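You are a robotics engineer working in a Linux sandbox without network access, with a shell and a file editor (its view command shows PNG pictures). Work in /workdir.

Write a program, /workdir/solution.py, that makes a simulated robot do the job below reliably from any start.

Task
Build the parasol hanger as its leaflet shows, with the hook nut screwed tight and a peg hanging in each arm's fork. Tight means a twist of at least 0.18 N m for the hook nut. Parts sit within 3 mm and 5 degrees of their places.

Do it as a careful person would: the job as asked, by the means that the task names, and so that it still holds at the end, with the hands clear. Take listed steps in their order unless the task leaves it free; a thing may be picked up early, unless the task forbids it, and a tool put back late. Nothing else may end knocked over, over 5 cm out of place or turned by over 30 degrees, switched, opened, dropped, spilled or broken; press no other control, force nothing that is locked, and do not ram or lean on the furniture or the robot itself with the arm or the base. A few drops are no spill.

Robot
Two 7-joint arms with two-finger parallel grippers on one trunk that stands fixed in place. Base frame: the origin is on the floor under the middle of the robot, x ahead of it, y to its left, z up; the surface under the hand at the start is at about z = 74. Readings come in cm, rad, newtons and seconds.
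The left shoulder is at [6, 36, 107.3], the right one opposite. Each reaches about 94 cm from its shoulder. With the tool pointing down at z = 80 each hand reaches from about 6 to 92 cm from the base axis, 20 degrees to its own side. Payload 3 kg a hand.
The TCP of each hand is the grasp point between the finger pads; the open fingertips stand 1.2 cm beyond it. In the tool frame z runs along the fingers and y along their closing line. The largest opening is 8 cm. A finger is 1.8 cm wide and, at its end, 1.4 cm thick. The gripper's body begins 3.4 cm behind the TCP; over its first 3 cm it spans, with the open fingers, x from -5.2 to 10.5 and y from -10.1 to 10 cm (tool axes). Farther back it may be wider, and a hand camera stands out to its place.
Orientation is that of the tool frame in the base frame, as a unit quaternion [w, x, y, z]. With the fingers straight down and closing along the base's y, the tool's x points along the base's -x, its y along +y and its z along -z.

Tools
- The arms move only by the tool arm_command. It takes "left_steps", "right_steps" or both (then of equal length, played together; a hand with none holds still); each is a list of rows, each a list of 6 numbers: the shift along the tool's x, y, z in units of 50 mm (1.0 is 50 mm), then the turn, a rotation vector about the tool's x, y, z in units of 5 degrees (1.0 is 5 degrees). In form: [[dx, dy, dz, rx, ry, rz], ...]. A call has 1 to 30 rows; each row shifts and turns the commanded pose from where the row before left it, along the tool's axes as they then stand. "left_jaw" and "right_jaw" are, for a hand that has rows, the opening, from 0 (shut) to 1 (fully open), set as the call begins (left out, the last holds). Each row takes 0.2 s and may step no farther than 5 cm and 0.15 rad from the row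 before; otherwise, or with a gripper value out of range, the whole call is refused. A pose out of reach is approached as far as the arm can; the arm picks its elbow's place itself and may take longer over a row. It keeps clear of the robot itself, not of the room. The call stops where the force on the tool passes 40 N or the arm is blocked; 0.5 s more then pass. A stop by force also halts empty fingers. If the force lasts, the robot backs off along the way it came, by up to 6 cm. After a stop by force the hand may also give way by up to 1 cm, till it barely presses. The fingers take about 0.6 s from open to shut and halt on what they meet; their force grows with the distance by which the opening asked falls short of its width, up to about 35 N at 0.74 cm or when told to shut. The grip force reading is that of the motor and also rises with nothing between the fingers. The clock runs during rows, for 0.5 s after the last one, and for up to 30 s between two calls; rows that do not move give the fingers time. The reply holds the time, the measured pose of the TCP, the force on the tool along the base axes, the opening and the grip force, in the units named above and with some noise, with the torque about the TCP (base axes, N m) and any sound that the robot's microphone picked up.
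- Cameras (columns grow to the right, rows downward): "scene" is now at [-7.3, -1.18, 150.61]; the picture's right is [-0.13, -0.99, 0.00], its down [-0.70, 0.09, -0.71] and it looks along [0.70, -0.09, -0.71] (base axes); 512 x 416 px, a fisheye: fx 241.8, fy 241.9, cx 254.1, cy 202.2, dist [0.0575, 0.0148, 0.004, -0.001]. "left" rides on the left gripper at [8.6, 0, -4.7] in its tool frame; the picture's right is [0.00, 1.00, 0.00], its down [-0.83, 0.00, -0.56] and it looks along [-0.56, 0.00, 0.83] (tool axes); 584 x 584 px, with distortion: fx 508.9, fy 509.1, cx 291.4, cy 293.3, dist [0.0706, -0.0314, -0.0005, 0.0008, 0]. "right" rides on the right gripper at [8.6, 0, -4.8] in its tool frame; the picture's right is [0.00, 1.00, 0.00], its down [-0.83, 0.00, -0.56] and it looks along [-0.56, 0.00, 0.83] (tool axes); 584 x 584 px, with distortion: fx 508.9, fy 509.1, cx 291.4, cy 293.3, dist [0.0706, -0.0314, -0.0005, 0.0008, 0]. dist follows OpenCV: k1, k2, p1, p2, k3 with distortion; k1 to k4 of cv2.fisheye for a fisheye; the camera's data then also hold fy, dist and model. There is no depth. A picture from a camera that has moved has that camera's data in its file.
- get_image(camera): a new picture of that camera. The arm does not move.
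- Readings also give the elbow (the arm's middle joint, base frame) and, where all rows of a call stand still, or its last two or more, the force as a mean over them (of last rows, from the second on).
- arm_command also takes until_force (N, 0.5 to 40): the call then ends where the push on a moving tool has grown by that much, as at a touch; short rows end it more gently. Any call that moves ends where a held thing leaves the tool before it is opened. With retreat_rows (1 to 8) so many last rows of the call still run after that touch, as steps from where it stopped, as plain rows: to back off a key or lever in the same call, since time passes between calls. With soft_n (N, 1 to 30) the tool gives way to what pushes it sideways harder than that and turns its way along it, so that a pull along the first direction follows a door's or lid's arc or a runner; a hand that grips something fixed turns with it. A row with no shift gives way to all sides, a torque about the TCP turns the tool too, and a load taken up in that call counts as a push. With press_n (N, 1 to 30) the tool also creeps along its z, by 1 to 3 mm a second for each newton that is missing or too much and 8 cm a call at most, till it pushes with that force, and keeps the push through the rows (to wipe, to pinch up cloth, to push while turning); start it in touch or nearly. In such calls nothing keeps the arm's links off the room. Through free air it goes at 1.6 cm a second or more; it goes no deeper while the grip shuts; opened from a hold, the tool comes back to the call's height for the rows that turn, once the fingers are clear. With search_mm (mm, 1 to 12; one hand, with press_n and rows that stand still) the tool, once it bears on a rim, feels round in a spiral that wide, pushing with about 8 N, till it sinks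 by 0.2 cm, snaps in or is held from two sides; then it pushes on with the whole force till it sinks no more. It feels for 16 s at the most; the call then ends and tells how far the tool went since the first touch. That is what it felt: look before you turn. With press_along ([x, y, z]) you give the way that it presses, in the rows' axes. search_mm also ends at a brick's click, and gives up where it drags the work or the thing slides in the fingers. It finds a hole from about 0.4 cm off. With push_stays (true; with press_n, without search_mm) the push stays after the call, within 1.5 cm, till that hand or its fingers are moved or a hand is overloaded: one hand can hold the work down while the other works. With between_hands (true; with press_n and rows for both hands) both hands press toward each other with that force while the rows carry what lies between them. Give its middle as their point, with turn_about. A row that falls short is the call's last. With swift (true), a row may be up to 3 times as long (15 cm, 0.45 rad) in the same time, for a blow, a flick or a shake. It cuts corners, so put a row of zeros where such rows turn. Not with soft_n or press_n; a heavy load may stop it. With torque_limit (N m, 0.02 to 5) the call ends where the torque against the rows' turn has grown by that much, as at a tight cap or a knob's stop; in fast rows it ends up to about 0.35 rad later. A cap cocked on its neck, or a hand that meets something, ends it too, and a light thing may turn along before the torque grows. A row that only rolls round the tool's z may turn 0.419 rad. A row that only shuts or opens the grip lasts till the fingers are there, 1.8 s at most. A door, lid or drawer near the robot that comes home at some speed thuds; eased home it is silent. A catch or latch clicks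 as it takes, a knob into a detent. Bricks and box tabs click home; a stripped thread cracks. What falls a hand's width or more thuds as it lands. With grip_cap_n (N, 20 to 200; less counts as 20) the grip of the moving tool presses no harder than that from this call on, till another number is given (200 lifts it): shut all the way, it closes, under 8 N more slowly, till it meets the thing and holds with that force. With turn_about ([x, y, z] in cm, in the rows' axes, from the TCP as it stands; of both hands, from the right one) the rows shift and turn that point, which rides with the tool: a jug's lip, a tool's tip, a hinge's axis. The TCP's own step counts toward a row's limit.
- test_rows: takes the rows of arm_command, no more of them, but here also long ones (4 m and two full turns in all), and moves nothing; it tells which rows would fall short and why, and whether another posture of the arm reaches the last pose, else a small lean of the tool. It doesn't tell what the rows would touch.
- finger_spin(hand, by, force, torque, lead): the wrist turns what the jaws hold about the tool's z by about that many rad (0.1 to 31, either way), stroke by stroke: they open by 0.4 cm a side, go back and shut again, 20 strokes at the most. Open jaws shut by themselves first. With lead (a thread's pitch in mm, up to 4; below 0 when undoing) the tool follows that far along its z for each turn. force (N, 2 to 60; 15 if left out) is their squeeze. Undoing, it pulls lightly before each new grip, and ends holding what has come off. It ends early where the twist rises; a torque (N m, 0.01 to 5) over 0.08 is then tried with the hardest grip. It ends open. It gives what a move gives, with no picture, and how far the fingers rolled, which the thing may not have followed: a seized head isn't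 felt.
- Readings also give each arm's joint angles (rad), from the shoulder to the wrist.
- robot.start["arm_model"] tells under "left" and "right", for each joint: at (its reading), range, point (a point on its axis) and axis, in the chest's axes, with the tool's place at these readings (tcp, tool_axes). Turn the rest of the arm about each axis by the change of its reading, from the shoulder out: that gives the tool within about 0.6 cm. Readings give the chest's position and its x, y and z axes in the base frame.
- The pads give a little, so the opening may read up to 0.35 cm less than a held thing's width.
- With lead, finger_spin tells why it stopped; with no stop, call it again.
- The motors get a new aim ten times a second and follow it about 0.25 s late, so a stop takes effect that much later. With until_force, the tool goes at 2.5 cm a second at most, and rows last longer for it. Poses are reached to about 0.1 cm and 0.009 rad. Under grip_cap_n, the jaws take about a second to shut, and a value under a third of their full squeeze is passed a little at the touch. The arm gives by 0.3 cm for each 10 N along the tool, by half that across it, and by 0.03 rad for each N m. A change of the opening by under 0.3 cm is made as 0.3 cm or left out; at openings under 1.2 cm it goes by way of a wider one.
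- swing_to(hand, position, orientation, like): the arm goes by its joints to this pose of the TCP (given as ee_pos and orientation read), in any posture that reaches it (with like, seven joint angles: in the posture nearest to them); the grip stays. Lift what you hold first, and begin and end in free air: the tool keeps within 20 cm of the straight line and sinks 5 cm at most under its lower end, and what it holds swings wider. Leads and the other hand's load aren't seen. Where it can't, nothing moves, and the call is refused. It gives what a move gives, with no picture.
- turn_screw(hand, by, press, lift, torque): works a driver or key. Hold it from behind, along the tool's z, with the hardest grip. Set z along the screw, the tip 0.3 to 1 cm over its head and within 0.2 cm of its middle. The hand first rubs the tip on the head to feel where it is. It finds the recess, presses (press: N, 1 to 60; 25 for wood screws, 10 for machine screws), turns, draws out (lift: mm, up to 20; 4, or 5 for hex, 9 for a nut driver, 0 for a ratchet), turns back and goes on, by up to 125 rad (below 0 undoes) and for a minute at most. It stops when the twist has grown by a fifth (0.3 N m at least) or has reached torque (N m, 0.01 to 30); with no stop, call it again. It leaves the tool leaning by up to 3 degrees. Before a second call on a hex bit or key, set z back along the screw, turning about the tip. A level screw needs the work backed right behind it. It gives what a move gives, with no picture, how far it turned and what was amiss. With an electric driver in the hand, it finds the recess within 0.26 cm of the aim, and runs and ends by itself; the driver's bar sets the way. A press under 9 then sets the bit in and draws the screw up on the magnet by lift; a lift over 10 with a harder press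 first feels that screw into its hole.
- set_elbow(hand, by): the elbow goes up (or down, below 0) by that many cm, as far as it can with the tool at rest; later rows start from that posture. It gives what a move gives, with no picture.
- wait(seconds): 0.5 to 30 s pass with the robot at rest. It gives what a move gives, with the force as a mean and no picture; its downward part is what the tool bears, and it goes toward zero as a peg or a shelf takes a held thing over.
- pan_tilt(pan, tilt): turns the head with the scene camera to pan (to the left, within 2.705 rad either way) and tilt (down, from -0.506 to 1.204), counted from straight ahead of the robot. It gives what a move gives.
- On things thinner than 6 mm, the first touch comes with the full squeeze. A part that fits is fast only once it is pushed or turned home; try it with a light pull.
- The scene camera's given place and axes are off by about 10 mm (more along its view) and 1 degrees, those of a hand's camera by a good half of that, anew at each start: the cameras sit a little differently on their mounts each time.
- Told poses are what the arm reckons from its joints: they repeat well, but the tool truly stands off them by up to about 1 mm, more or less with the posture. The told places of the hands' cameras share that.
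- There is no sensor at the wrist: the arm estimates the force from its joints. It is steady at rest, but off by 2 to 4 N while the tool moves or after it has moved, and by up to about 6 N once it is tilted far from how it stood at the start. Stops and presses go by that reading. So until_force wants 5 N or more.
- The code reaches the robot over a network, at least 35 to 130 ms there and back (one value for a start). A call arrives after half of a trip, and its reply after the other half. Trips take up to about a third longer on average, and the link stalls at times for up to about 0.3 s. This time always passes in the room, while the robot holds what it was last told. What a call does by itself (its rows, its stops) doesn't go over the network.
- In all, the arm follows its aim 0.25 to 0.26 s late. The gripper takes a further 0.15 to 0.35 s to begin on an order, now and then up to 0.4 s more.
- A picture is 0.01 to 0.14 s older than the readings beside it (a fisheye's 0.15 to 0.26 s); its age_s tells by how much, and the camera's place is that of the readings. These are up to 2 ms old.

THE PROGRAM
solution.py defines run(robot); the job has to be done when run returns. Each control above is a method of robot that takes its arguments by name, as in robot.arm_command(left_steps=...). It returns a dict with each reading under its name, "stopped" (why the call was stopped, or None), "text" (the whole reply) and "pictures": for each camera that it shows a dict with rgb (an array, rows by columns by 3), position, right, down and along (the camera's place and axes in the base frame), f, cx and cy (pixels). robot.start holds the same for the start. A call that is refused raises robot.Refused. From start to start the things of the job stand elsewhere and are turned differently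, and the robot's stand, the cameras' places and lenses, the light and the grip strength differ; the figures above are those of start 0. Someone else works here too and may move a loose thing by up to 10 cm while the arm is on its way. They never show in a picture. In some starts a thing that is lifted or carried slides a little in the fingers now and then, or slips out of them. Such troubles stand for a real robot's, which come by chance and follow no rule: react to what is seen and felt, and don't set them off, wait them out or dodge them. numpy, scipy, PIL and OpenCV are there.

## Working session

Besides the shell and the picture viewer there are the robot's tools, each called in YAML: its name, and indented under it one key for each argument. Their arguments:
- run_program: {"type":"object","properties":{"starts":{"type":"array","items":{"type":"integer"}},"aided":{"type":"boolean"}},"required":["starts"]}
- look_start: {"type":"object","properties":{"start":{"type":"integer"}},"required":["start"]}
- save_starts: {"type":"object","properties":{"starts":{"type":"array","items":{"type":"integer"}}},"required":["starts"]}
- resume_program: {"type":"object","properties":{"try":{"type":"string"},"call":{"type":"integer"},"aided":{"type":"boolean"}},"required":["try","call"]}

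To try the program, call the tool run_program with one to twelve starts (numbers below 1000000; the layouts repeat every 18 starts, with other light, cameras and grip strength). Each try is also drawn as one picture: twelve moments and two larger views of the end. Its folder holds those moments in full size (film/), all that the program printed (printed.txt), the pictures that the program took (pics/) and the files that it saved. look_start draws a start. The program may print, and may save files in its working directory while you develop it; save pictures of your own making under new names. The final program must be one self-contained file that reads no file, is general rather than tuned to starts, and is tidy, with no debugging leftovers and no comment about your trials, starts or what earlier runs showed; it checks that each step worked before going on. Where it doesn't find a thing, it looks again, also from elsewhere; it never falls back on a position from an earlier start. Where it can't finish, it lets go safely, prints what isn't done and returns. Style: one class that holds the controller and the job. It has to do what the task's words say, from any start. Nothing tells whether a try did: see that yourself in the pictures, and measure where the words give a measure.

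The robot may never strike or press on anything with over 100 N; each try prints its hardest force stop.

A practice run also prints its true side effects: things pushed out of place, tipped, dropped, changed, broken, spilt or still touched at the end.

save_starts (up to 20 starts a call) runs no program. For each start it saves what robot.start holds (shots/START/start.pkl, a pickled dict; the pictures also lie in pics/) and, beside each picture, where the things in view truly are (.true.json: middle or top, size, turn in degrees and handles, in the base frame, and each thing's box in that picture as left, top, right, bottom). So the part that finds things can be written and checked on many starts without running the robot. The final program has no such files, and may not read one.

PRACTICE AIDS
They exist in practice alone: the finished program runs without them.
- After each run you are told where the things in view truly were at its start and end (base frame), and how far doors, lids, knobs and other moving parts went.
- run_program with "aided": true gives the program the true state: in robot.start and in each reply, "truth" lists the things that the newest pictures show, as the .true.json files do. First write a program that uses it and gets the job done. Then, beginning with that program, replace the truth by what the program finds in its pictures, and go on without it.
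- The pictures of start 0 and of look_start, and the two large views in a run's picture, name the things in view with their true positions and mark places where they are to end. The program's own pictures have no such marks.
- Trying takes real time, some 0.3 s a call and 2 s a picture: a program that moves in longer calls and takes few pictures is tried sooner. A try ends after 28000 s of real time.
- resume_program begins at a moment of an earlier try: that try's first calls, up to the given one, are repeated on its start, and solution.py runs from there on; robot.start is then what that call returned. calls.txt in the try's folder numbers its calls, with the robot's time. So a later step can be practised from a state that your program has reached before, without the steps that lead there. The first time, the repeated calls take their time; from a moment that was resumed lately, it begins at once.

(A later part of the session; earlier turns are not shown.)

```bash
cd /workdir; cat src/60_builder.py | sed -n 1,520p
```

```text
# ---------------------------------------------------------------- the controller and the job

STEPS = ("post", "hub", "arm", "disc", "nut", "peg")    # the leaflet's order
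SURVEY = ((44, 42, 0), (80, 42, 180), (80, 14, 180), (61, 14, -90), (44, 14, 0))    # x, y to the hand's side, heading
SURVEY_SHIFTS = ((0, 0), (-4, -5), (2, 6), (-9, 2))
SURVEY_HEIGHT = 52
LIFT = [shift(z=3.5), shift(z=7)]


def camera_pose(picture):
    return frame(picture["position"], np.column_stack([picture["right"], picture["down"], picture["along"]]))


def overhead(x, y, z, angle):
    """The pose of a camera that looks straight down."""
    return frame((x, y, z), turn(Z, angle)[:3, :3] @ np.column_stack([Y, X, -Z]))


class HangerBuilder:
    """Keeps a model of the table, plans each part's way to its seat and moves the two arms."""

    def __init__(self, robot):
        self.robot = robot
        self.kinds = make_kinds()
        self.things = []
        self.numbers = iter(range(10 ** 6))
        self.failed = []    # tool poses at which a grasp went wrong
        self.surveys = 0
        self.table = 74.0
        self.bare = np.zeros(GROUND.shape[:2])
        start = robot.start
        chest = frame(start["chest position"], np.transpose(start["chest axes"]))
        self.hands = []
        for name, side in (("left", 1), ("right", -1)):
            limb = make_limb(start["arm_model"][name], chest)
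            mount = inv(limb.tool) @ camera_pose(start["pictures"][name])
            self.hands.append(Record(name=name, side=side, limb=limb, told=mount, mount=mount, held=None, aim=np.eye(4),
                                     rest=shift(28, 50 * side, 116) @ turn(Y, 180)))
        self.read(start)

    # ------------------------------------------------------------ moving

    def read(self, reply):
        """Takes in the readings and tells what stopped the call.

        A hand's aim is its commanded pose, which the hand follows but for a little sticking.
        """
        for hand in self.hands:
            w, *xyz = reply[hand.name + "_orientation"]
            hand.pose = frame(reply[hand.name + "_ee_pos"], Rotation.from_quat([*xyz, w]).as_matrix())
            hand.joints = np.array(reply[hand.name + "_joint angles"])
            hand.width = reply[hand.name + "_gripper_width"]
            hand.force = np.array(reply[hand.name + "_force"])
            if reply.get("stopped") or not close(hand.aim, hand.pose, 0.6, 3):
                hand.aim = hand.pose
            if hand.held:
                hand.held.pose = hand.pose @ inv(hand.grip.pose)
        for hand in self.hands:
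            if hand.held and hand.width < hand.grip.width - 0.45:
                thing, hand.held = hand.held, None
                self.lose(thing, f"slipped out of the {hand.name} hand")
        return reply.get("stopped")

    def lose(self, thing, how):
        thing.lost = True
        raise RuntimeError(f"the {thing.kind.name} {how}")

    def move(self, hand, goal, step=4.0, swivel=7.0, **options):
        """Goes straight to a tool pose, by rows of about that step (cm) and swivel (degrees); tells if it got there."""
        distance, angle = apart(hand.aim, goal)
        count = min(int(max(distance / step, angle / swivel)) + 1, 30)
        poses = [blend(hand.aim, goal, k / count) for k in range(count + 1)]
        steps = [inv(a) @ b for a, b in zip(poses, poses[1:])]
        rows = [[*(s[:3, 3] / 5), *(np.degrees(rotvec_of(s)) / 5)] for s in steps]
        hand.aim = goal
        self.read(self.robot.arm_command(**{hand.name + "_steps": rows}, **options))
        return hand.aim is goal

    def set_jaws(self, hand, opening):
        self.move(hand, hand.aim, **{hand.name + "_jaw": opening / 8})

    def swing(self, hand, tool, joints):
        """Goes to a pose by the joints and tells whether the robot agreed to."""
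        *xyz, w = Rotation.from_matrix(tool[:3, :3]).as_quat()
        try:
            reply = self.robot.swing_to(hand=hand.name, position=list(tool[:3, 3]), orientation=[w, *xyz], like=list(joints))
        except self.robot.Refused:
            return False
        hand.aim = tool
        if self.read(reply):
            raise RuntimeError(f"the {hand.name} arm was stopped on its way: {reply['stopped']}")
        return True

    def scene(self, without=(), extra=()):
        """The points that a hand has to keep clear of."""
        points = [apply(thing.pose, thing.kind.model.skin) for thing in self.things
                  if not thing.lost and not any(thing is other for other in without)]
        return Record(tree=cKDTree(np.vstack([[(0, 0, 0)], *points, *extra])), table=self.table, bare=self.bare)

    def routes(self, hand, goal):
        """Clear routes to a tool pose, shortest first: back along the fingers, a swing, and in."""
        other = self.other(hand)
        scene = self.scene([hand.held], [apply(other.pose, hand_points(other.width))])
        load = apply(inv(hand.grip.pose), hand.held.kind.model.skin[::4]) if hand.held else np.array([(0, 0, 1.2)])
        last, cost = postures(hand.limb, [goal])
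        ends = []
        for pose, joints in ((hand.pose, hand.joints), (goal, last[0])):
            tools = np.array([shift(z=up * length) @ pose @ shift(z=(up - 1) * length)
                              for length in (0, 4, 8, 13, 19, 26) for up in (0, 1)])
            joints, reached = solve_joints(hand.limb, tools, np.tile(joints, (len(tools), 1)), 20)
            ends.append([(apart(pose, tool)[0], tool, angles) for i, (tool, angles) in enumerate(zip(tools, joints))
                         if reached[i] and np.isfinite(cost[0]) and (i % 2 == 0 or apart(tools[i - 1], tool)[0] > 1)
                         and all(tool_room(scene, blend(pose, tool, share), hand.width) > -0.3 for share in (0.25, 0.5, 0.75))])
        for (_, out, first), (_, into, last) in sorted(product(*ends), key=lambda pair: pair[0][0] + pair[1][0]):
            if swing_room(scene, hand.limb, first, last, hand.width, load) > 2:
                yield out, into, last

    def travel(self, hand, goal, detour=True):
        """Takes a hand and its load to a tool pose, clear of everything."""
        for out, into, joints in self.routes(hand, goal):
            if apart(hand.pose, out)[0] > 1 and not self.move(hand, out):
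                raise RuntimeError(f"the {hand.name} hand met something as it drew back")
            if self.swing(hand, into, joints):
                if apart(into, goal)[0] > 1 and not self.move(hand, goal, 2.5):
                    raise RuntimeError(f"the {hand.name} hand met something on its way in")
                return
        if not detour:
            raise RuntimeError(f"no clear route for the {hand.name} hand")
        self.travel(hand, shift(45, 25 * hand.side, self.table + 45) @ turn(Y, 180), False)
        self.travel(hand, goal, False)

    def other(self, hand):
        return self.hands[hand is self.hands[0]]

    def park(self, hand):
        if apart(hand.pose, hand.rest)[0] > 2:
            self.travel(hand, hand.rest)

    # ------------------------------------------------------------ seeing

    def look(self, hand):
        self.read(self.robot.wait(seconds=0.5))
        picture = self.robot.get_image(camera=hand.name)["pictures"][hand.name]
        hand.pose = camera_pose(picture) @ inv(hand.told)
        camera = hand.pose @ hand.mount
        view = make_view(picture, camera, [(finger_model(each.width), inv(camera) @ each.pose)
                                           for each in self.hands if each is hand or each.held])
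        view.hand, view.tool = hand, hand.pose
        return view

    def look_down(self, hand, x, y, angles, height=SURVEY_HEIGHT):
        """A view from above a place, at the first of those headings that the arm can take."""
        self.park(self.other(hand))
        tools = [overhead(x, y, self.table + height, angle) @ inv(hand.mount) for angle in angles]
        for tool, cost in zip(tools, postures(hand.limb, tools)[1]):
            if np.isfinite(cost):
                self.travel(hand, tool)
                return [self.look(hand)]
        return []

    def remount(self, hand, mount, views):
        hand.mount = mount
        for view in views:
            if view.hand is hand:
                view.camera, view.hidden = view.tool @ mount, [(model, inv(mount)) for model, _ in view.hidden]

    def survey(self):
        """Views of the whole table, each time from other places."""
        dx, dy = SURVEY_SHIFTS[self.surveys % len(SURVEY_SHIFTS)]
        self.surveys += 1
        for hand in self.hands:
            self.set_jaws(hand, 8)
        return [view for hand in self.hands for x, y, angle in SURVEY
                for view in self.look_down(hand, x + dx, (y + dy) * hand.side - 3, [angle * hand.side + k for k in (0, 45, -45)])]

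    def calibrate(self):
        """Surveys the table and finds how the cameras truly sit: by the finger pads, then by the foot."""
        views = self.survey()
        foot = self.kinds["foot"]
        guesses = search(views, Record(**{**vars(foot), "proof": 0.1}), foot.rests, 1, self.table, [])
        if not guesses:
            raise RuntimeError("the foot is nowhere to be seen")
        x, y, _ = guesses[0][:3, 3]
        for hand in self.hands[::-1]:
            views += self.look_down(hand, x - 4, y + 4 * hand.side, [90 * hand.side, 0], 42)
            self.set_jaws(hand, 4)
            view = self.look(hand)
            view.camera, view.hidden = hand.told, []
            self.remount(hand, inv(pad_offset(view, hand.width).pose) @ hand.told, views)
            self.set_jaws(hand, 8)
        sightings = []
        for view in views:
            if angle_between(guesses[0][:3, 3] - view.camera[:3, 3], view.camera[:3, 2]) < 32:
                result = fit([view], foot.model, guesses[0], (1.5, 1.5, 1, 0.5, 0.5, 5), reach=24)
                if result.support > 0.4:
                    sightings.append((view, apply(inv(view.camera), result.pose[:3, 3]), result.covariance[:3, :3]))

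        def mounts(state):
            return {hand.name: twist(rotvec, (PAD_CORNER[0], 0, PAD_CORNER[2])) @ hand.mount
                    for hand, rotvec in zip(self.hands, state[3:].reshape(2, 3))}

        def misfit(state):
            mount = mounts(state)
            return np.concatenate([state[3:] / 0.01] + [
                np.linalg.cholesky(inv(spread + 0.04 ** 2 * np.eye(3))).T @ (apply(view.tool @ mount[view.hand.name], seen) - state[:3])
                for view, seen, spread in sightings])

        state = least_squares(misfit, np.r_[guesses[0][:3, 3], np.zeros(6)], loss="soft_l1", f_scale=2).x
        for hand, mount in zip(self.hands, mounts(state).values()):
            self.remount(hand, mount, views)
        self.table = state[2]
        return views

    def of_kind(self, name, seated=None):
        return [thing for thing in self.things if thing.kind.name == name and seated in (None, thing.seat is not None)]

    def grounded(self, kind, pose):
        """A measured pose, raised if it reaches into the table."""
        return shift(z=max(self.table - apply(pose, kind.model.corners)[:, 2].min(), 0)) @ pose

    def seen(self, thing, views):
        """Whether views show a thing where it is thought to be."""
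        results = (self.measure(thing, view, (0.4, 0.4, 0.4, 2, 2, 4))
                   for view in best_views(views, apply(thing.pose, thing.kind.model.middle), 4))
        return any(result.support > thing.kind.proof and result.count > 30 and close(result.pose, thing.pose, 1.2, 12) for result in results)

    def find_foot(self, foot, views):
        """Follows the foot, with all that stands on it, to where views show it."""
        for pose in search(views, foot.kind, foot.kind.rests, 1, self.table, []):
            self.put(foot, min((pose @ turn(Z, angle) for angle in (0, 90, 180, 270)), key=lambda twin: apart(twin, foot.pose)[1]))
            foot.lost = False

    def check_hanger(self, views):
        """Marks as lost the parts that have left their seats, and no others."""
        for name in STEPS:
            for thing in self.of_kind(name, True):
                thing.lost = thing.seat.parent.lost or (thing.lost or name in ("arm", "peg")) and not self.seen(thing, views)

    def take_stock(self, views):
        """Checks the hanger against views of the table and finds all loose things anew."""
        self.things = [thing for thing in self.things if thing.seat or thing.kind.name not in STEPS]
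        for foot in self.of_kind("foot"):
            self.find_foot(foot, views)
        self.check_hanger(views)
        self.things = [thing for thing in self.things if not thing.lost]
        for kind in self.kinds.values():
            for rests in (kind.rests, kind.fallen):
                missing = kind.count - len(self.of_kind(kind.name))
                if missing and kind.name == "leaflet":
                    poses = [find_leaflet(views, kind.model, self.table)]
                else:
                    poses = search(views, kind, rests, missing, self.table, self.things) if missing and rests else []
                self.things += [Record(kind=kind, pose=self.grounded(kind, pose), seat=None, lost=False, number=next(self.numbers))
                                for pose in poses if pose is not None]
        self.bare = bare_ground(views, self.table, self.things)

    def models(self, without):
        return [(thing.kind.model, thing.pose) for thing in self.things if thing is not without and not thing.lost]

    def put(self, thing, pose):
        """Notes a thing's new pose, and those of the parts that sit in it."""
        thing.pose = pose
        for part in self.things:
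            if part.seat and part.seat.parent is thing:
                self.put(part, pose @ part.seat.offset)

    def measure(self, thing, view, spread, twins=()):
        """Fits a thing in a view, from where it is thought to be and from look-alike poses."""
        model, others = thing.kind.model, self.models(thing)
        best = fit([view], model, thing.pose, spread, others, reach=14)
        for twin in [np.eye(4), *twins]:
            for guess in alignments(view, model, thing.pose @ twin, others, 1.5):
                result = fit([view], model, guess, spread, others)
                if result.support > best.support + 0.04:
                    best = result
        return best

    def measure_load(self, hand, view):
        """Finds how the held thing lies between the fingers, where it may have slid or swung."""
        thing, best = hand.held, None
        for dx, dz, angle in sorted(product((0, -0.5, 0.5), (0, 0.5), (0, -10, 10, -22, 22)), key=np.count_nonzero):
            guess = hand.pose @ shift(dx, 0, dz) @ turn(Y, angle) @ inv(hand.grip.pose)
            result = fit([view], thing.kind.model, guess, (0.3, 0.07, 0.3, 1, 6, 2), self.models(thing), 24, hand.pose, hand.grip.pose[:3, 3])
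            if not best or result.support > best.support + 0.04:
                best = result
            if best.support > 0.6:
                break
        if best.support > thing.kind.proof:
            thing.pose, hand.grip.pose = best.pose, inv(best.pose) @ hand.pose
        return best

    # ------------------------------------------------------------ planning

    def loose(self):
        return [thing for thing in self.things if thing.kind.name in STEPS and thing.seat is None]

    def seats(self, kind):
        """The free seats of a kind, each once for every pose in which the part may sit there."""
        taken = [thing.seat.key for thing in self.of_kind(kind.name, True)]
        return [Record(parent=parent, key=(parent.number, index), offset=offset, way=kind.way, cost=0.0)
                for parent in self.of_kind(kind.parent) for index, offsets in enumerate(kind.seats)
                if (parent.number, index) not in taken for offset in offsets]

    def spots(self, thing, attitude):
        """Seats on the bare table for a thing in that attitude: near the hanger, but out of everything's way."""
        axis = self.of_kind("foot")[0].pose[:2, 3]
        model, points = thing.kind.model, self.scene([thing]).tree.data
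        corners = apply(attitude, model.corners)
        centred = shift(*-apply(attitude, model.middle)[:2], -corners[:, 2].min()) @ attitude
        regions = cv2.connectedComponents(np.uint8(self.bare > 1.5))[1]
        clear = np.minimum(self.bare * (regions == regions[cells_under(axis[None])]), distance_map(points))
        elbow_room = distance_map(points[(points[:, 2] > self.table + 4) | (np.ptp(corners[:, 2]) > 4)])
        options = []
        for cell, angle in product(GROUND[::9, ::9][clear[::9, ::9] > 3], range(0, 360, 45)):
            skin = apply(shift(*cell) @ turn(Z, angle) @ centred, model.skin[::5])
            if clear[cells_under(skin)].min() > 3 and norm(skin[:, :2] - axis, axis=1).min() > 23:
                cost = norm(cell - (axis[0] - 18, axis[1])) / 10 + max(12 - elbow_room[cells_under(skin)].min(), 0) / 2
                options.append(Record(parent=Record(kind=None, pose=shift(*cell, self.table)), key=None,
                                      offset=turn(Z, angle) @ centred, way=LIFT, cost=cost))
        return sorted(options, key=lambda option: option.cost)[:160:3]

    def stations(self, seat, grip):
        """The tool's poses at a seat and along its way."""
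        return [seat.parent.pose @ offset @ seat.offset @ grip.pose for offset in [np.eye(4), *seat.way]]

    def picks(self, thing, grips, extra=(), without=()):
        """The hands and grips that can lift a thing past everything and the extra points, cheapest first."""
        if covered(thing, [other for other in self.loose() if other is not thing]):
            return []
        scene, skin = self.scene([thing, *without], extra), thing.kind.model.skin[::3]
        least = min(scene.tree.query(apply(thing.pose, skin))[0].min() - 0.15, 0.3)
        grips = [grip for grip in grips if tool_room(scene, thing.pose @ grip.entry, grip.opening) > 0 and least < scene.tree.query(
            apply(thing.pose @ grip.entry @ inv(grip.pose), skin), distance_upper_bound=1)[0].min()]
        ways = [backed_off([offset @ thing.pose @ grip.entry for offset in [np.eye(4), *LIFT]]) for grip in grips]
        costs = [grip.cost + 4 * sum(close(way[0], tool, 1.5, 10) for tool in self.failed) for grip, way in zip(grips, ways)]
        picks = [Record(thing=thing, hand=hand, grip=grip, cost=cost, passing=None) for hand in self.hands if grips
                 for grip, cost in zip(grips, costs + way_costs(scene, hand.limb, ways, [grip.opening for grip in grips]))]
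        return sorted((pick for pick in picks if np.isfinite(pick.cost)), key=lambda pick: pick.cost)

    def carrying_picks(self, thing):
        """Any ways to lift a thing, with skewed grips only if there is no good one without."""
        picks = self.picks(thing, thing.kind.grips + carrying_grips(thing, self.table))
        if not picks or picks[0].cost > 6:
            picks += self.picks(thing, carrying_grips(thing, self.table, SKEWS[1:]))
        return sorted(picks, key=lambda pick: pick.cost)

    def trapped(self, thing):
        """Whether the parts that go in before a loose thing will make it hard to lift."""
        pose, ghosts = self.of_kind("foot")[0].pose, []
        for name in STEPS[:min(STEPS.index(thing.kind.name) + (thing.kind.name == "arm"), 3)]:
            kind = self.kinds[name]
            ghosts += [apply(pose @ offsets[0], kind.model.skin) for offsets in kind.seats]
            pose = pose @ kind.seats[0][0]
        distance = norm(thing.pose[:2, 3] - pose[:2, 3])
        if not ghosts or distance > 45:
            return False
        gone = [other for other in self.of_kind("peg") if other.kind is thing.kind and norm(other.pose[:2, 3] - pose[:2, 3]) > distance]
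        picks = self.picks(thing, thing.kind.grips if thing.pose[2, 2] > 0.8 else carrying_grips(thing, self.table), ghosts, gone)
        return not picks or picks[0].cost > (8 if thing.kind.name == "peg" else 5)

    def placing(self, thing, hand, grip, seats):
        """The costs of the seats for a thing that is held in this way."""
        ways = [backed_off(self.stations(seat, grip)) for seat in seats]
        if thing.kind.name == "nut" and seats[0].key:
            ways = [[way[0] @ turn(Z, angle) for angle in (90, 140, 190, 140, 90, 45, 0, -10)] + way for way in ways]
        return way_costs(self.scene([thing]), hand.limb, ways, [grip.opening] * len(ways)) + [seat.cost for seat in seats]

    def direct_plan(self, picks, seats):
        """The cheapest of the picks that leads to one of the seats with the same hand, with that seat."""
        best, known = Record(cost=np.inf), {}
        for pick in sorted(picks, key=lambda pick: pick.cost)[:60]:
            if pick.cost > best.cost - 0.2 or not seats:
                break
            key = (pick.hand.name, id(pick.grip))
            if key not in known:
                known[key] = self.placing(pick.thing, pick.hand, pick.grip, seats)
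            costs = pick.cost + known[key]
            if costs.min() < best.cost:
                best = Record(**{**vars(pick), "cost": costs.min()}, seat=seats[costs.argmin()])
        return best if np.isfinite(best.cost) else None

    def passing_plan(self, picks, seats):
        """A way to bring a thing to one of the seats by passing it from hand to hand."""
        if not picks or not seats:
            return None
        thing, places = picks[0].thing, []
        for hand, grip in product(self.hands, thing.kind.grips):
            if any(pick.hand is not hand for pick in picks):
                costs = self.placing(thing, hand, grip, seats)
                places.append(Record(hand=hand, grip=grip, cost=grip.cost + costs.min(), seat=seats[costs.argmin()]))
        for pick, place in sorted(product(picks[:40], places), key=lambda pair: pair[0].cost + pair[1].cost):
            if pick.hand is not place.hand and np.isfinite(place.cost):
                place.meeting = self.meeting(pick, place, self.scene([thing]))
                if place.meeting is not None:
                    return Record(**{**vars(pick), "passing": place}, seat=place.seat)
        return None

    def meeting(self, giver, taker, scene):
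        """The pose in the air at which one hand can take a part from the other, or None."""
        skin = apply(giver.grip.pose, hand_points(giver.grip.opening))
        if min(hand_room(apply(inv(taker.grip.pose @ shift(z=-back)), skin), taker.grip.opening) for back in (0, 3, 6)) < 0.7:
            return None
        first, second = giver.grip.pose[:3, 2], taker.grip.pose[:3, 2]
        across = unit(second - first) * giver.hand.side
        ahead = unit(first + second + 0.01 * giver.grip.pose[:3, 0])
        level_frame = inv(frame(giver.grip.pose[:3, 3], np.column_stack([np.cross(ahead, across), across, -ahead])))
        poses = [shift(x, y, self.table + z) @ turn(Y, -roll) @ level_frame
                 for x, y, z, roll in product((36, 44, 52), (-10, 0, 10), (14, 22, 30, 38), (0, 30, 60))]
        costs = np.array([0.1 * pose[2, 3] for pose in poses])
        for side in (giver, taker):
            ways = [[pose @ side.grip.pose @ shift(z=-back) for back in (0, 7, 14)] for pose in poses]
            costs += way_costs(scene, side.hand.limb, ways, [side.grip.opening] * len(ways))
        return poses[costs.argmin()] if np.isfinite(costs.min()) else None

    # ------------------------------------------------------------ handling

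    def grasp(self, hand, thing, grip, offset):
        """Measures a thing from an offset before it, goes in and shuts the fingers on it."""
        self.set_jaws(hand, grip.opening)
        self.travel(hand, offset @ thing.pose @ grip.entry)
        result = self.measure(thing, self.look(hand), thing.kind.spread, thing.kind.twins)
        if result.support < thing.kind.proof:
            self.lose(thing, "is not where it was")
        planned, goal, thing.pose = thing.pose @ grip.entry, result.pose @ grip.entry, result.pose
        if not close(planned, goal, 1.5, 10) or tool_room(self.scene([thing]), goal, grip.opening) < -0.3:
            raise RuntimeError(f"the {thing.kind.name} needs another grip than was planned")
        self.move(hand, blend(goal, offset @ goal, 0.6))
        self.move(hand, goal, 0.5, until_force=8)
        if close(hand.pose, goal, 0.4, 3):
            self.set_jaws(hand, 0)
            if abs(hand.width - grip.width + 0.1) < 0.3:
                hand.held, hand.grip = thing, Record(**vars(grip))
                return
            self.set_jaws(hand, grip.opening)
        self.failed.append(goal)
        self.move(hand, offset @ goal, 2.5)
        self.lose(thing, "was missed by the fingers")

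    def release(self, hand, offset):
        hand.held = None
        self.set_jaws(hand, hand.grip.opening)
        self.move(hand, offset @ hand.aim, 2.5)

    def fetch(self, plan):
        """Lifts a thing as planned and returns the hand that ends up with it."""
        hand, thing = plan.hand, plan.thing
        self.park(self.other(hand))
        self.grasp(hand, thing, plan.grip, LIFT[-1])
        self.move(hand, LIFT[-1] @ hand.aim, 1.5)
        if plan.passing is None:
            return hand
        taker = plan.passing
        self.travel(hand, taker.meeting @ hand.grip.pose)
        self.grasp(taker.hand, thing, taker.grip, shift(*(-7 * (thing.pose @ taker.grip.pose)[:3, 2])))
        self.release(hand, shift(*(-7 * hand.pose[:3, 2])))
        self.park(hand)
        return taker.hand

    def line_up(self, hand, seats):
        """Brings the held part before a seat, measures the two there and returns the seat."""
        thing = hand.held
        costs = self.placing(thing, hand, hand.grip, seats)
        if not np.isfinite(costs.min()):
            raise RuntimeError(f"the {thing.kind.name} is held so that it cannot be put in")
        seat = seats[costs.argmin()]
        self.travel(hand, self.stations(seat, hand.grip)[-1])
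        view = self.look(hand)
        self.measure_load(hand, view)
        if seat.parent.kind:
            result = self.measure(seat.parent, view, (0.5, 0.5, 0.2, 1.5, 1.5, 3))
            if result.support < seat.parent.kind.proof:
                self.lose(seat.parent, "is not where it was")
            self.put(seat.parent, result.pose)
        return seat

    def insert(self, hand, seats):
        """Puts the held part into one of the seats; where it snags, draws it back and lines it up anew."""
        thing = hand.held
        for _ in range(4):
            thing.seat = seat = self.line_up(hand, seats)
            home, *way = self.stations(seat, hand.grip)
            if all(self.move(hand, station, 0.4, until_force=8) for station in way[-2::-1]):
                self.move(hand, shift(z=-thing.kind.push) @ home, 0.2, until_force=8)
            self.measure_load(hand, self.look(hand))
            if close(thing.pose, seat.parent.pose @ seat.offset, 0.35, 5):
                self.release(hand, shift(z=5))
                return self.confirm(hand, thing)
            for station in way:
                self.move(hand, station, 0.5)
            thing.seat = None
        raise RuntimeError(f"the {thing.kind.name} does not go in")

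    def confirm(self, hand, thing):
        """Checks that a part which the hand has just left has stayed."""
        result = self.measure(thing, self.look(hand), (0.3, 0.3, 0.3, 3, 3, 4))
        if result.support < thing.kind.proof or not close(result.pose, thing.pose, 0.8, 8):
            self.lose(thing, "did not stay where it was put")
        self.put(thing, result.pose)

    def set_down(self, hand, spots):
        thing, seat = hand.held, self.line_up(hand, spots)
        home = self.stations(seat, hand.grip)[0]
        self.move(hand, shift(z=1) @ home, 2)
        self.move(hand, shift(z=-0.1) @ home, 0.15, until_force=6)
        self.release(hand, LIFT[-1])
        self.confirm(hand, thing)

    def put_aside(self, hand):
        """Sets the held thing down on a bare spot, upright if it can."""
        thing = hand.held
        thing.seat = None
        for way in [np.eye(4)] + [way.pose for way in thing.kind.rests + thing.kind.fallen]:
            spots = self.spots(thing, frame((0, 0, 0), way[:3, :3]))
            if spots and np.isfinite(self.placing(thing, hand, hand.grip, spots).min()):
                return self.set_down(hand, spots)
        raise RuntimeError(f"there is no place to put the {thing.kind.name} down")

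    # ------------------------------------------------------------ the job

    def restage(self, picks):
```

```bash
cd /workdir; sed -n 520,620p src/60_builder.py; cat src/00_head.py src/10_solids.py src/20_parts.py
```

```text
    def restage(self, picks):
        """Moves a thing by one of the picks to a bare spot, upright if it can, and tells whether it did."""
        if not picks:
            return False
        thing = picks[0].thing
        spots = self.spots(thing, np.eye(4))
        plan = self.direct_plan(picks, spots) or self.passing_plan(picks, spots)
        if not plan:
            spots = self.spots(thing, frame((0, 0, 0), thing.pose[:3, :3]))
            plan = self.direct_plan(picks, spots)
        if plan:
            self.set_down(self.fetch(plan), spots)
        return bool(plan)

    def clear_way(self, limit):
        """Moves aside the parts that the growing hanger would trap, as far as picks under that cost allow."""
        waiting = [thing for thing in self.loose() if self.trapped(thing)]
        while waiting:
            options = [picks for picks in map(self.carrying_picks, waiting) if picks and picks[0].cost < limit]
            if not options:
                return
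            picks = min(options, key=lambda picks: picks[0].cost)
            waiting = [thing for thing in waiting if thing is not picks[0].thing]
            self.restage(picks)

    def add(self, name):
        """Puts in one more part of a kind, or moves one to where that can be done from."""
        kind, things = self.kinds[name], self.of_kind(name, False)
        seats = self.seats(kind)
        for seat in seats:
            seat.cost = sum(max(25 - apart(seat.parent.pose @ seat.offset, thing.pose)[0], 0) for thing in things) / 10
        plan = self.direct_plan([pick for thing in things for pick in self.picks(thing, kind.grips)], seats)
        for thing in things:
            if not plan and (thing.pose[2, 2] < 0.8 or name == "post"):
                plan = self.passing_plan(self.carrying_picks(thing), seats)
        if plan:
            self.insert(self.fetch(plan), seats)
        elif not any(self.restage(self.carrying_picks(thing)) for thing in things):
            raise RuntimeError(f"no {name} can be taken")

    def wanting(self):
        """The kinds of parts that are not all in yet, in the leaflet's order."""
        return [name for name in STEPS if len(self.of_kind(name, True)) < self.kinds[name].count]

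    def inspect(self):
        """Looks the finished hanger over and tells whether every part is still in its seat."""
        x, y, _ = self.of_kind("foot")[0].pose[:3, 3]
        self.check_hanger([view for hand in self.hands for dx in (-9, 9)
                           for view in self.look_down(hand, x + dx, y + 9 * hand.side, [0, 90 * hand.side, 180])])
        return not any(thing.lost for thing in self.things)

    def work(self):
        """Does what is most urgent and tells whether the job is done."""
        wanting, laden = self.wanting(), [hand for hand in self.hands if hand.held]
        if laden:
            self.put_aside(laden[0])
        elif not self.things:
            self.take_stock(self.calibrate())
        elif any(thing.lost for thing in self.things) or wanting and not self.of_kind(wanting[0], False):
            self.take_stock(self.survey())
        elif wanting:
            if wanting[0] in ("post", "hub"):
                self.clear_way(99)
            self.add(wanting[0])
        else:
            return self.inspect()
        return False

    def build(self):
        for _ in range(90):
            try:
                if self.work():
                    break
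            except RuntimeError as mishap:
                print(f"Mishap: {mishap}")
        for hand in self.hands:
            self.park(hand)


def run(robot):
    HangerBuilder(robot).build()
"""Builds the parasol hanger: post, hub, eight arms, locking disc, hook nut and eight pegs.

Lengths are in cm and poses are 4 x 4 matrices in the base frame unless said otherwise. Parts are
located by fitting their models to the edges in the hand cameras' pictures, and every move is
checked against a model of what stands on the table.
"""
from itertools import product
from types import SimpleNamespace as Record

import cv2
import numpy as np
from scipy.optimize import least_squares
from scipy.spatial import ConvexHull, cKDTree
from scipy.spatial.transform import Rotation

X, Y, Z = np.eye(3)
inv = np.linalg.inv
norm = np.linalg.norm


# ---------------------------------------------------------------- geometry

def shift(x=0.0, y=0.0, z=0.0):
    pose = np.eye(4)
    pose[:3, 3] = x, y, z
    return pose


def twist(rotvec, about=(0, 0, 0)):
    """The turn by a rotation vector (rad) about a point."""
    pose = np.eye(4)
    pose[:3, :3] = cv2.Rodrigues(np.asarray(rotvec, float))[0]
    pose[:3, 3] = about - pose[:3, :3] @ about
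    return pose


def turn(axis, degrees, about=(0, 0, 0)):
    return twist(np.radians(degrees) * np.asarray(axis, float), about)


def frame(origin, axes):
    pose = shift(*origin)
    left, _, right = np.linalg.svd(np.asarray(axes, float))
    pose[:3, :3] = left @ right
    return pose


def apply(pose, points):
    return np.asarray(points, float) @ pose[:3, :3].T + pose[:3, 3]


def unit(vectors):
    return vectors / np.maximum(norm(vectors, axis=-1, keepdims=True), 1e-12)


def rotvec_of(pose):
    return Rotation.from_matrix(pose[:3, :3]).as_rotvec()


def angle_between(a, b):
    return np.degrees(np.arccos(np.clip(unit(a) @ unit(b), -1, 1)))


def heading(vector):
    return np.degrees(np.arctan2(vector[1], vector[0]))


def blend(a, b, share):
    """The pose that lies that share of the straight way from a to b."""
    pose = a @ twist(share * rotvec_of(inv(a) @ b))
    pose[:3, 3] = a[:3, 3] + share * (b[:3, 3] - a[:3, 3])
    return pose


def apart(a, b):
    """Distance (cm) and angle (degrees) between two poses."""
    return norm(a[:3, 3] - b[:3, 3]), np.degrees(norm(rotvec_of(inv(a) @ b)))


def close(a, b, distance, angle):
    """Whether two poses lie within that distance (cm) and angle (degrees) of each other."""
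    return np.all(np.less(apart(a, b), (distance, angle)))


# ---------------------------------------------------------------- solid models

def box(xs, ys, zs):
    return np.array(list(product(xs, ys, zs)), float)


def lathe(*rings, sides=48):
    """A convex body of revolution about z from (radius, height) pairs."""
    angles = np.arange(sides) * 2 * np.pi / sides
    return np.array([(r * np.cos(a), r * np.sin(a), z) for r, z in rings for a in angles])


def square(*rings):
    """A convex body of square section from (half width, height) pairs."""
    return np.vstack([box((-r, r), (-r, r), (z,)) for r, z in rings])


def mirrored(piece, axis):
    return [piece, piece * (1 - 2 * axis)]


def rod(a, b, radius):
    a, b = np.array(a, float), np.array(b, float)
    along = unit(b - a)
    return apply(frame(a, np.column_stack([np.cross(Y, along), Y, along])),
                 lathe((radius, 0), (radius, norm(b - a)), sides=20))


def solid(pieces, mouths=(), tint=None):
    """A model made of convex pieces, with points along its edges and over its skin.

    A mouth is the outline of an opening in a face, given with that face's normal.
    """
    planes, edges, skin = [], [], []
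    for piece in pieces:
        hull = ConvexHull(piece)
        face = np.argmax(hull.equations[:, :3] @ hull.equations[:, :3].T > 1 - 1e-7, axis=1)
        planes.append(hull.equations[np.unique(face)])
        for i, (corners, neighbours) in enumerate(zip(hull.simplices, hull.neighbors)):
            for k, j in enumerate(neighbours):
                if i < j and face[i] != face[j]:
                    edges.append((*piece[np.delete(corners, k)], *hull.equations[[i, j], :3]))
            a, b, c = piece[corners]
            steps = int(max(norm(b - a), norm(c - a), norm(c - b)) / 0.5) + 1
            u, v = np.mgrid[:steps + 1, :steps + 1].reshape(2, -1, 1) / steps
            skin.append((a + u * (b - a) + v * (c - a))[(u + v)[:, 0] <= 1 + 1e-9])
    model = Record(planes=np.vstack(planes), first=np.cumsum([0] + [len(p) for p in planes[:-1]]),
                   pieces=pieces, corners=np.vstack(pieces), tint=tint)
    samples = []
    for a, b, n1, n2 in edges + [(a, b, normal, unit(ring.mean(0) - (a + b) / 2))
                                 for ring, normal in mouths for a, b in zip(ring, np.roll(ring, 1, 0))]:
        count = int(norm(b - a) / 0.06) + 1
        points = a + (np.arange(count)[:, None] + 0.5) / count * (b - a)
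        samples.append(np.hstack([points, np.tile(np.r_[unit(b - a), n1, n2], (count, 1))]))
    samples = np.vstack(samples)
    point, n1, n2 = samples[:, :3], samples[:, 6:9], samples[:, 9:]
    keep = np.ones(len(point), bool)
    for a, b in ((n1, n2), (n2, n1)):
        outward = unit(b - a * np.sum(a * b, axis=1, keepdims=True))
        keep &= depth_in(model, point + 0.02 * outward - 0.002 * a) < 0
    keep |= np.any([cKDTree(ring).query(point)[0] < norm(ring[0] - ring[1]) for ring, _ in mouths], axis=0) & (
        np.arange(len(point)) >= sum(int(norm(e[1] - e[0]) / 0.06) + 1 for e in edges))
    order = np.random.default_rng(0).permutation(np.flatnonzero(keep))
    model.point, model.tangent, model.n1, model.n2 = np.split(samples[order], 4, axis=1)
    model.sharp = np.sum(model.n1 * model.n2, axis=1) < 0.85
    skin = np.vstack(skin)
    skin = skin[np.argsort(-norm(skin - skin.mean(0), axis=1))]
    model.skin = skin[np.unique(np.floor(skin / 0.5), axis=0, return_index=True)[1]]
    model.middle = (model.corners.min(0) + model.corners.max(0)) / 2
    model.radius = norm(model.corners - model.middle, axis=1).max()
    return model


def depth_in(model, points):
    """How deep points lie in a model; below 0 they are at least that far outside it."""
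    heights = points @ model.planes[:, :3].T + model.planes[:, 3]
    return -np.maximum.reduceat(heights, model.first, axis=1).min(axis=1)


def first_hit(model, eye, points):
    """The share of the way from the eye to each point at which the model is met, or infinity."""
    slope = (points - eye) @ model.planes[:, :3].T
    slope[np.abs(slope) < 1e-12] = 1e-12
    share = -(model.planes[:, :3] @ eye + model.planes[:, 3]) / slope
    enter = np.maximum.reduceat(np.where(slope < 0, share, 0), model.first, axis=1)
    leave = np.minimum.reduceat(np.where(slope > 0, share, np.inf), model.first, axis=1)
    return np.where(enter < leave - 1e-5, enter, np.inf).min(axis=1)


# ---------------------------------------------------------------- the parts

def around(piece, count):
    return [apply(turn(Z, 360 * k / count), piece) for k in range(count)]


def foot_model():
    wall = [(s * x, x, z) for s in (1, -1) for x, z in ((1.43, 0.84), (1.43, 4.98), (0.92, 4.98), (0.72, 4.78), (0.72, 0.84))]
    return solid([lathe((8, 0), (7.8, 0.84), (1.5, 1.1), sides=96)] + around(np.array(wall), 4))


def post_model():
    return solid([lathe((1.6, 13.3), (1.6, 13.8)), square((0.55, 0), (0.7, 0.15), (0.7, 13.4)),
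                  square((0.7, 13.7), (0.7, 15.95), (0.5, 16.15)), lathe((0.4, 16), (0.4, 18.1), (0.32, 18.2), sides=24)])


def hub_model():
    slant, corner = np.tan(np.pi / 8), 1 / np.cos(np.pi / 8)
    half_tooth = np.array([point for inner, gap, z in ((2.05, 0.32, 0.36), (2.05, 0.32, 2.2), (2.185, 0.455, 2.4))
                           for point in ((inner, gap, z), (inner, inner * slant, z), (2.71, gap, z), (2.71, 2.71 * slant, z))])
    core = apply(turn(Z, 22.5), lathe((1.43 * corner, 0.36), (1.43 * corner, 2.2), (1.295 * corner, 2.4), sides=8))
    hole = np.vstack(around(np.array([(0.728, 0.728, 2.4)]), 4))
    return solid([lathe((2.94, 0), (2.94, 0.36)), core] + around(half_tooth, 8) + around(half_tooth * (1, -1, 1), 8),
                 [(hole, Z), (hole * (1, 1, 0), -Z)])


def arm_model():
    web = np.vstack([box((0.475, 9.45), (-0.3, 0.3), (0.04,)), box((0.475, 11.28), (-0.3, 0.3), (2,)),
                     box((11.28,), (-0.3, 0.3), (1.52,))])
    tip = np.vstack([box((13.47,), (0.3, 0.79), (1.52, 2)), box((14.17,), (0.54, 0.79), (1.78, 2.26))])
    return solid([web, box((0, 0.575), (-0.517, 0.517), (0.08, 2)), box((11.28, 12.37), (-0.79, 0.79), (1.52, 2))]
                 + mirrored(box((12.27, 13.47), (0.3, 0.79), (1.52, 2)), Y) + mirrored(tip, Y), tint="blue")


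def disc_model():
    return solid([lathe((2.9, 0), (2.9, 0.88), sides=64)],
                 [(lathe((0.45, 0.88), sides=24), Z), (lathe((0.45, 0), sides=24), -Z)])


def nut_model():
    hook = [(0, 0, 1.9), (0, 0, 3.16)] + [(-1.58 * np.cos(a), 0, 5.14 + 1.58 * np.sin(a))
                                          for a in np.radians(np.linspace(-47, 190, 11))]
    return solid([lathe((1.5, 0), (1.5, 1.48), (1.27, 2))] + [rod(a, b, 0.33) for a, b in zip(hook, hook[1:])],
                 [(lathe((0.43, 0), sides=24), -Z)], tint="blue")


def peg_model():
    leg = np.vstack([box((0.05, 0.74), (-0.6, 0.6), (2.2,)), box((0.7, 1.05), (-0.6, 0.6), (4.7,))])
    return solid([lathe((0.75, 6.35), (0.75, 7.4), (0.58, 7.6), sides=24), lathe((0.24, 2.2), (0.24, 6.45), sides=16),
                  box((-0.74, 0.74), (-0.6, 0.6), (0, 2.3))] + mirrored(leg, X), tint="pink")


def leaflet_model():
    return solid([np.vstack([box((0, 19.3), (-21, 21), (0,)), box((14.5,), (-21, 21), (26.5,))])])
```

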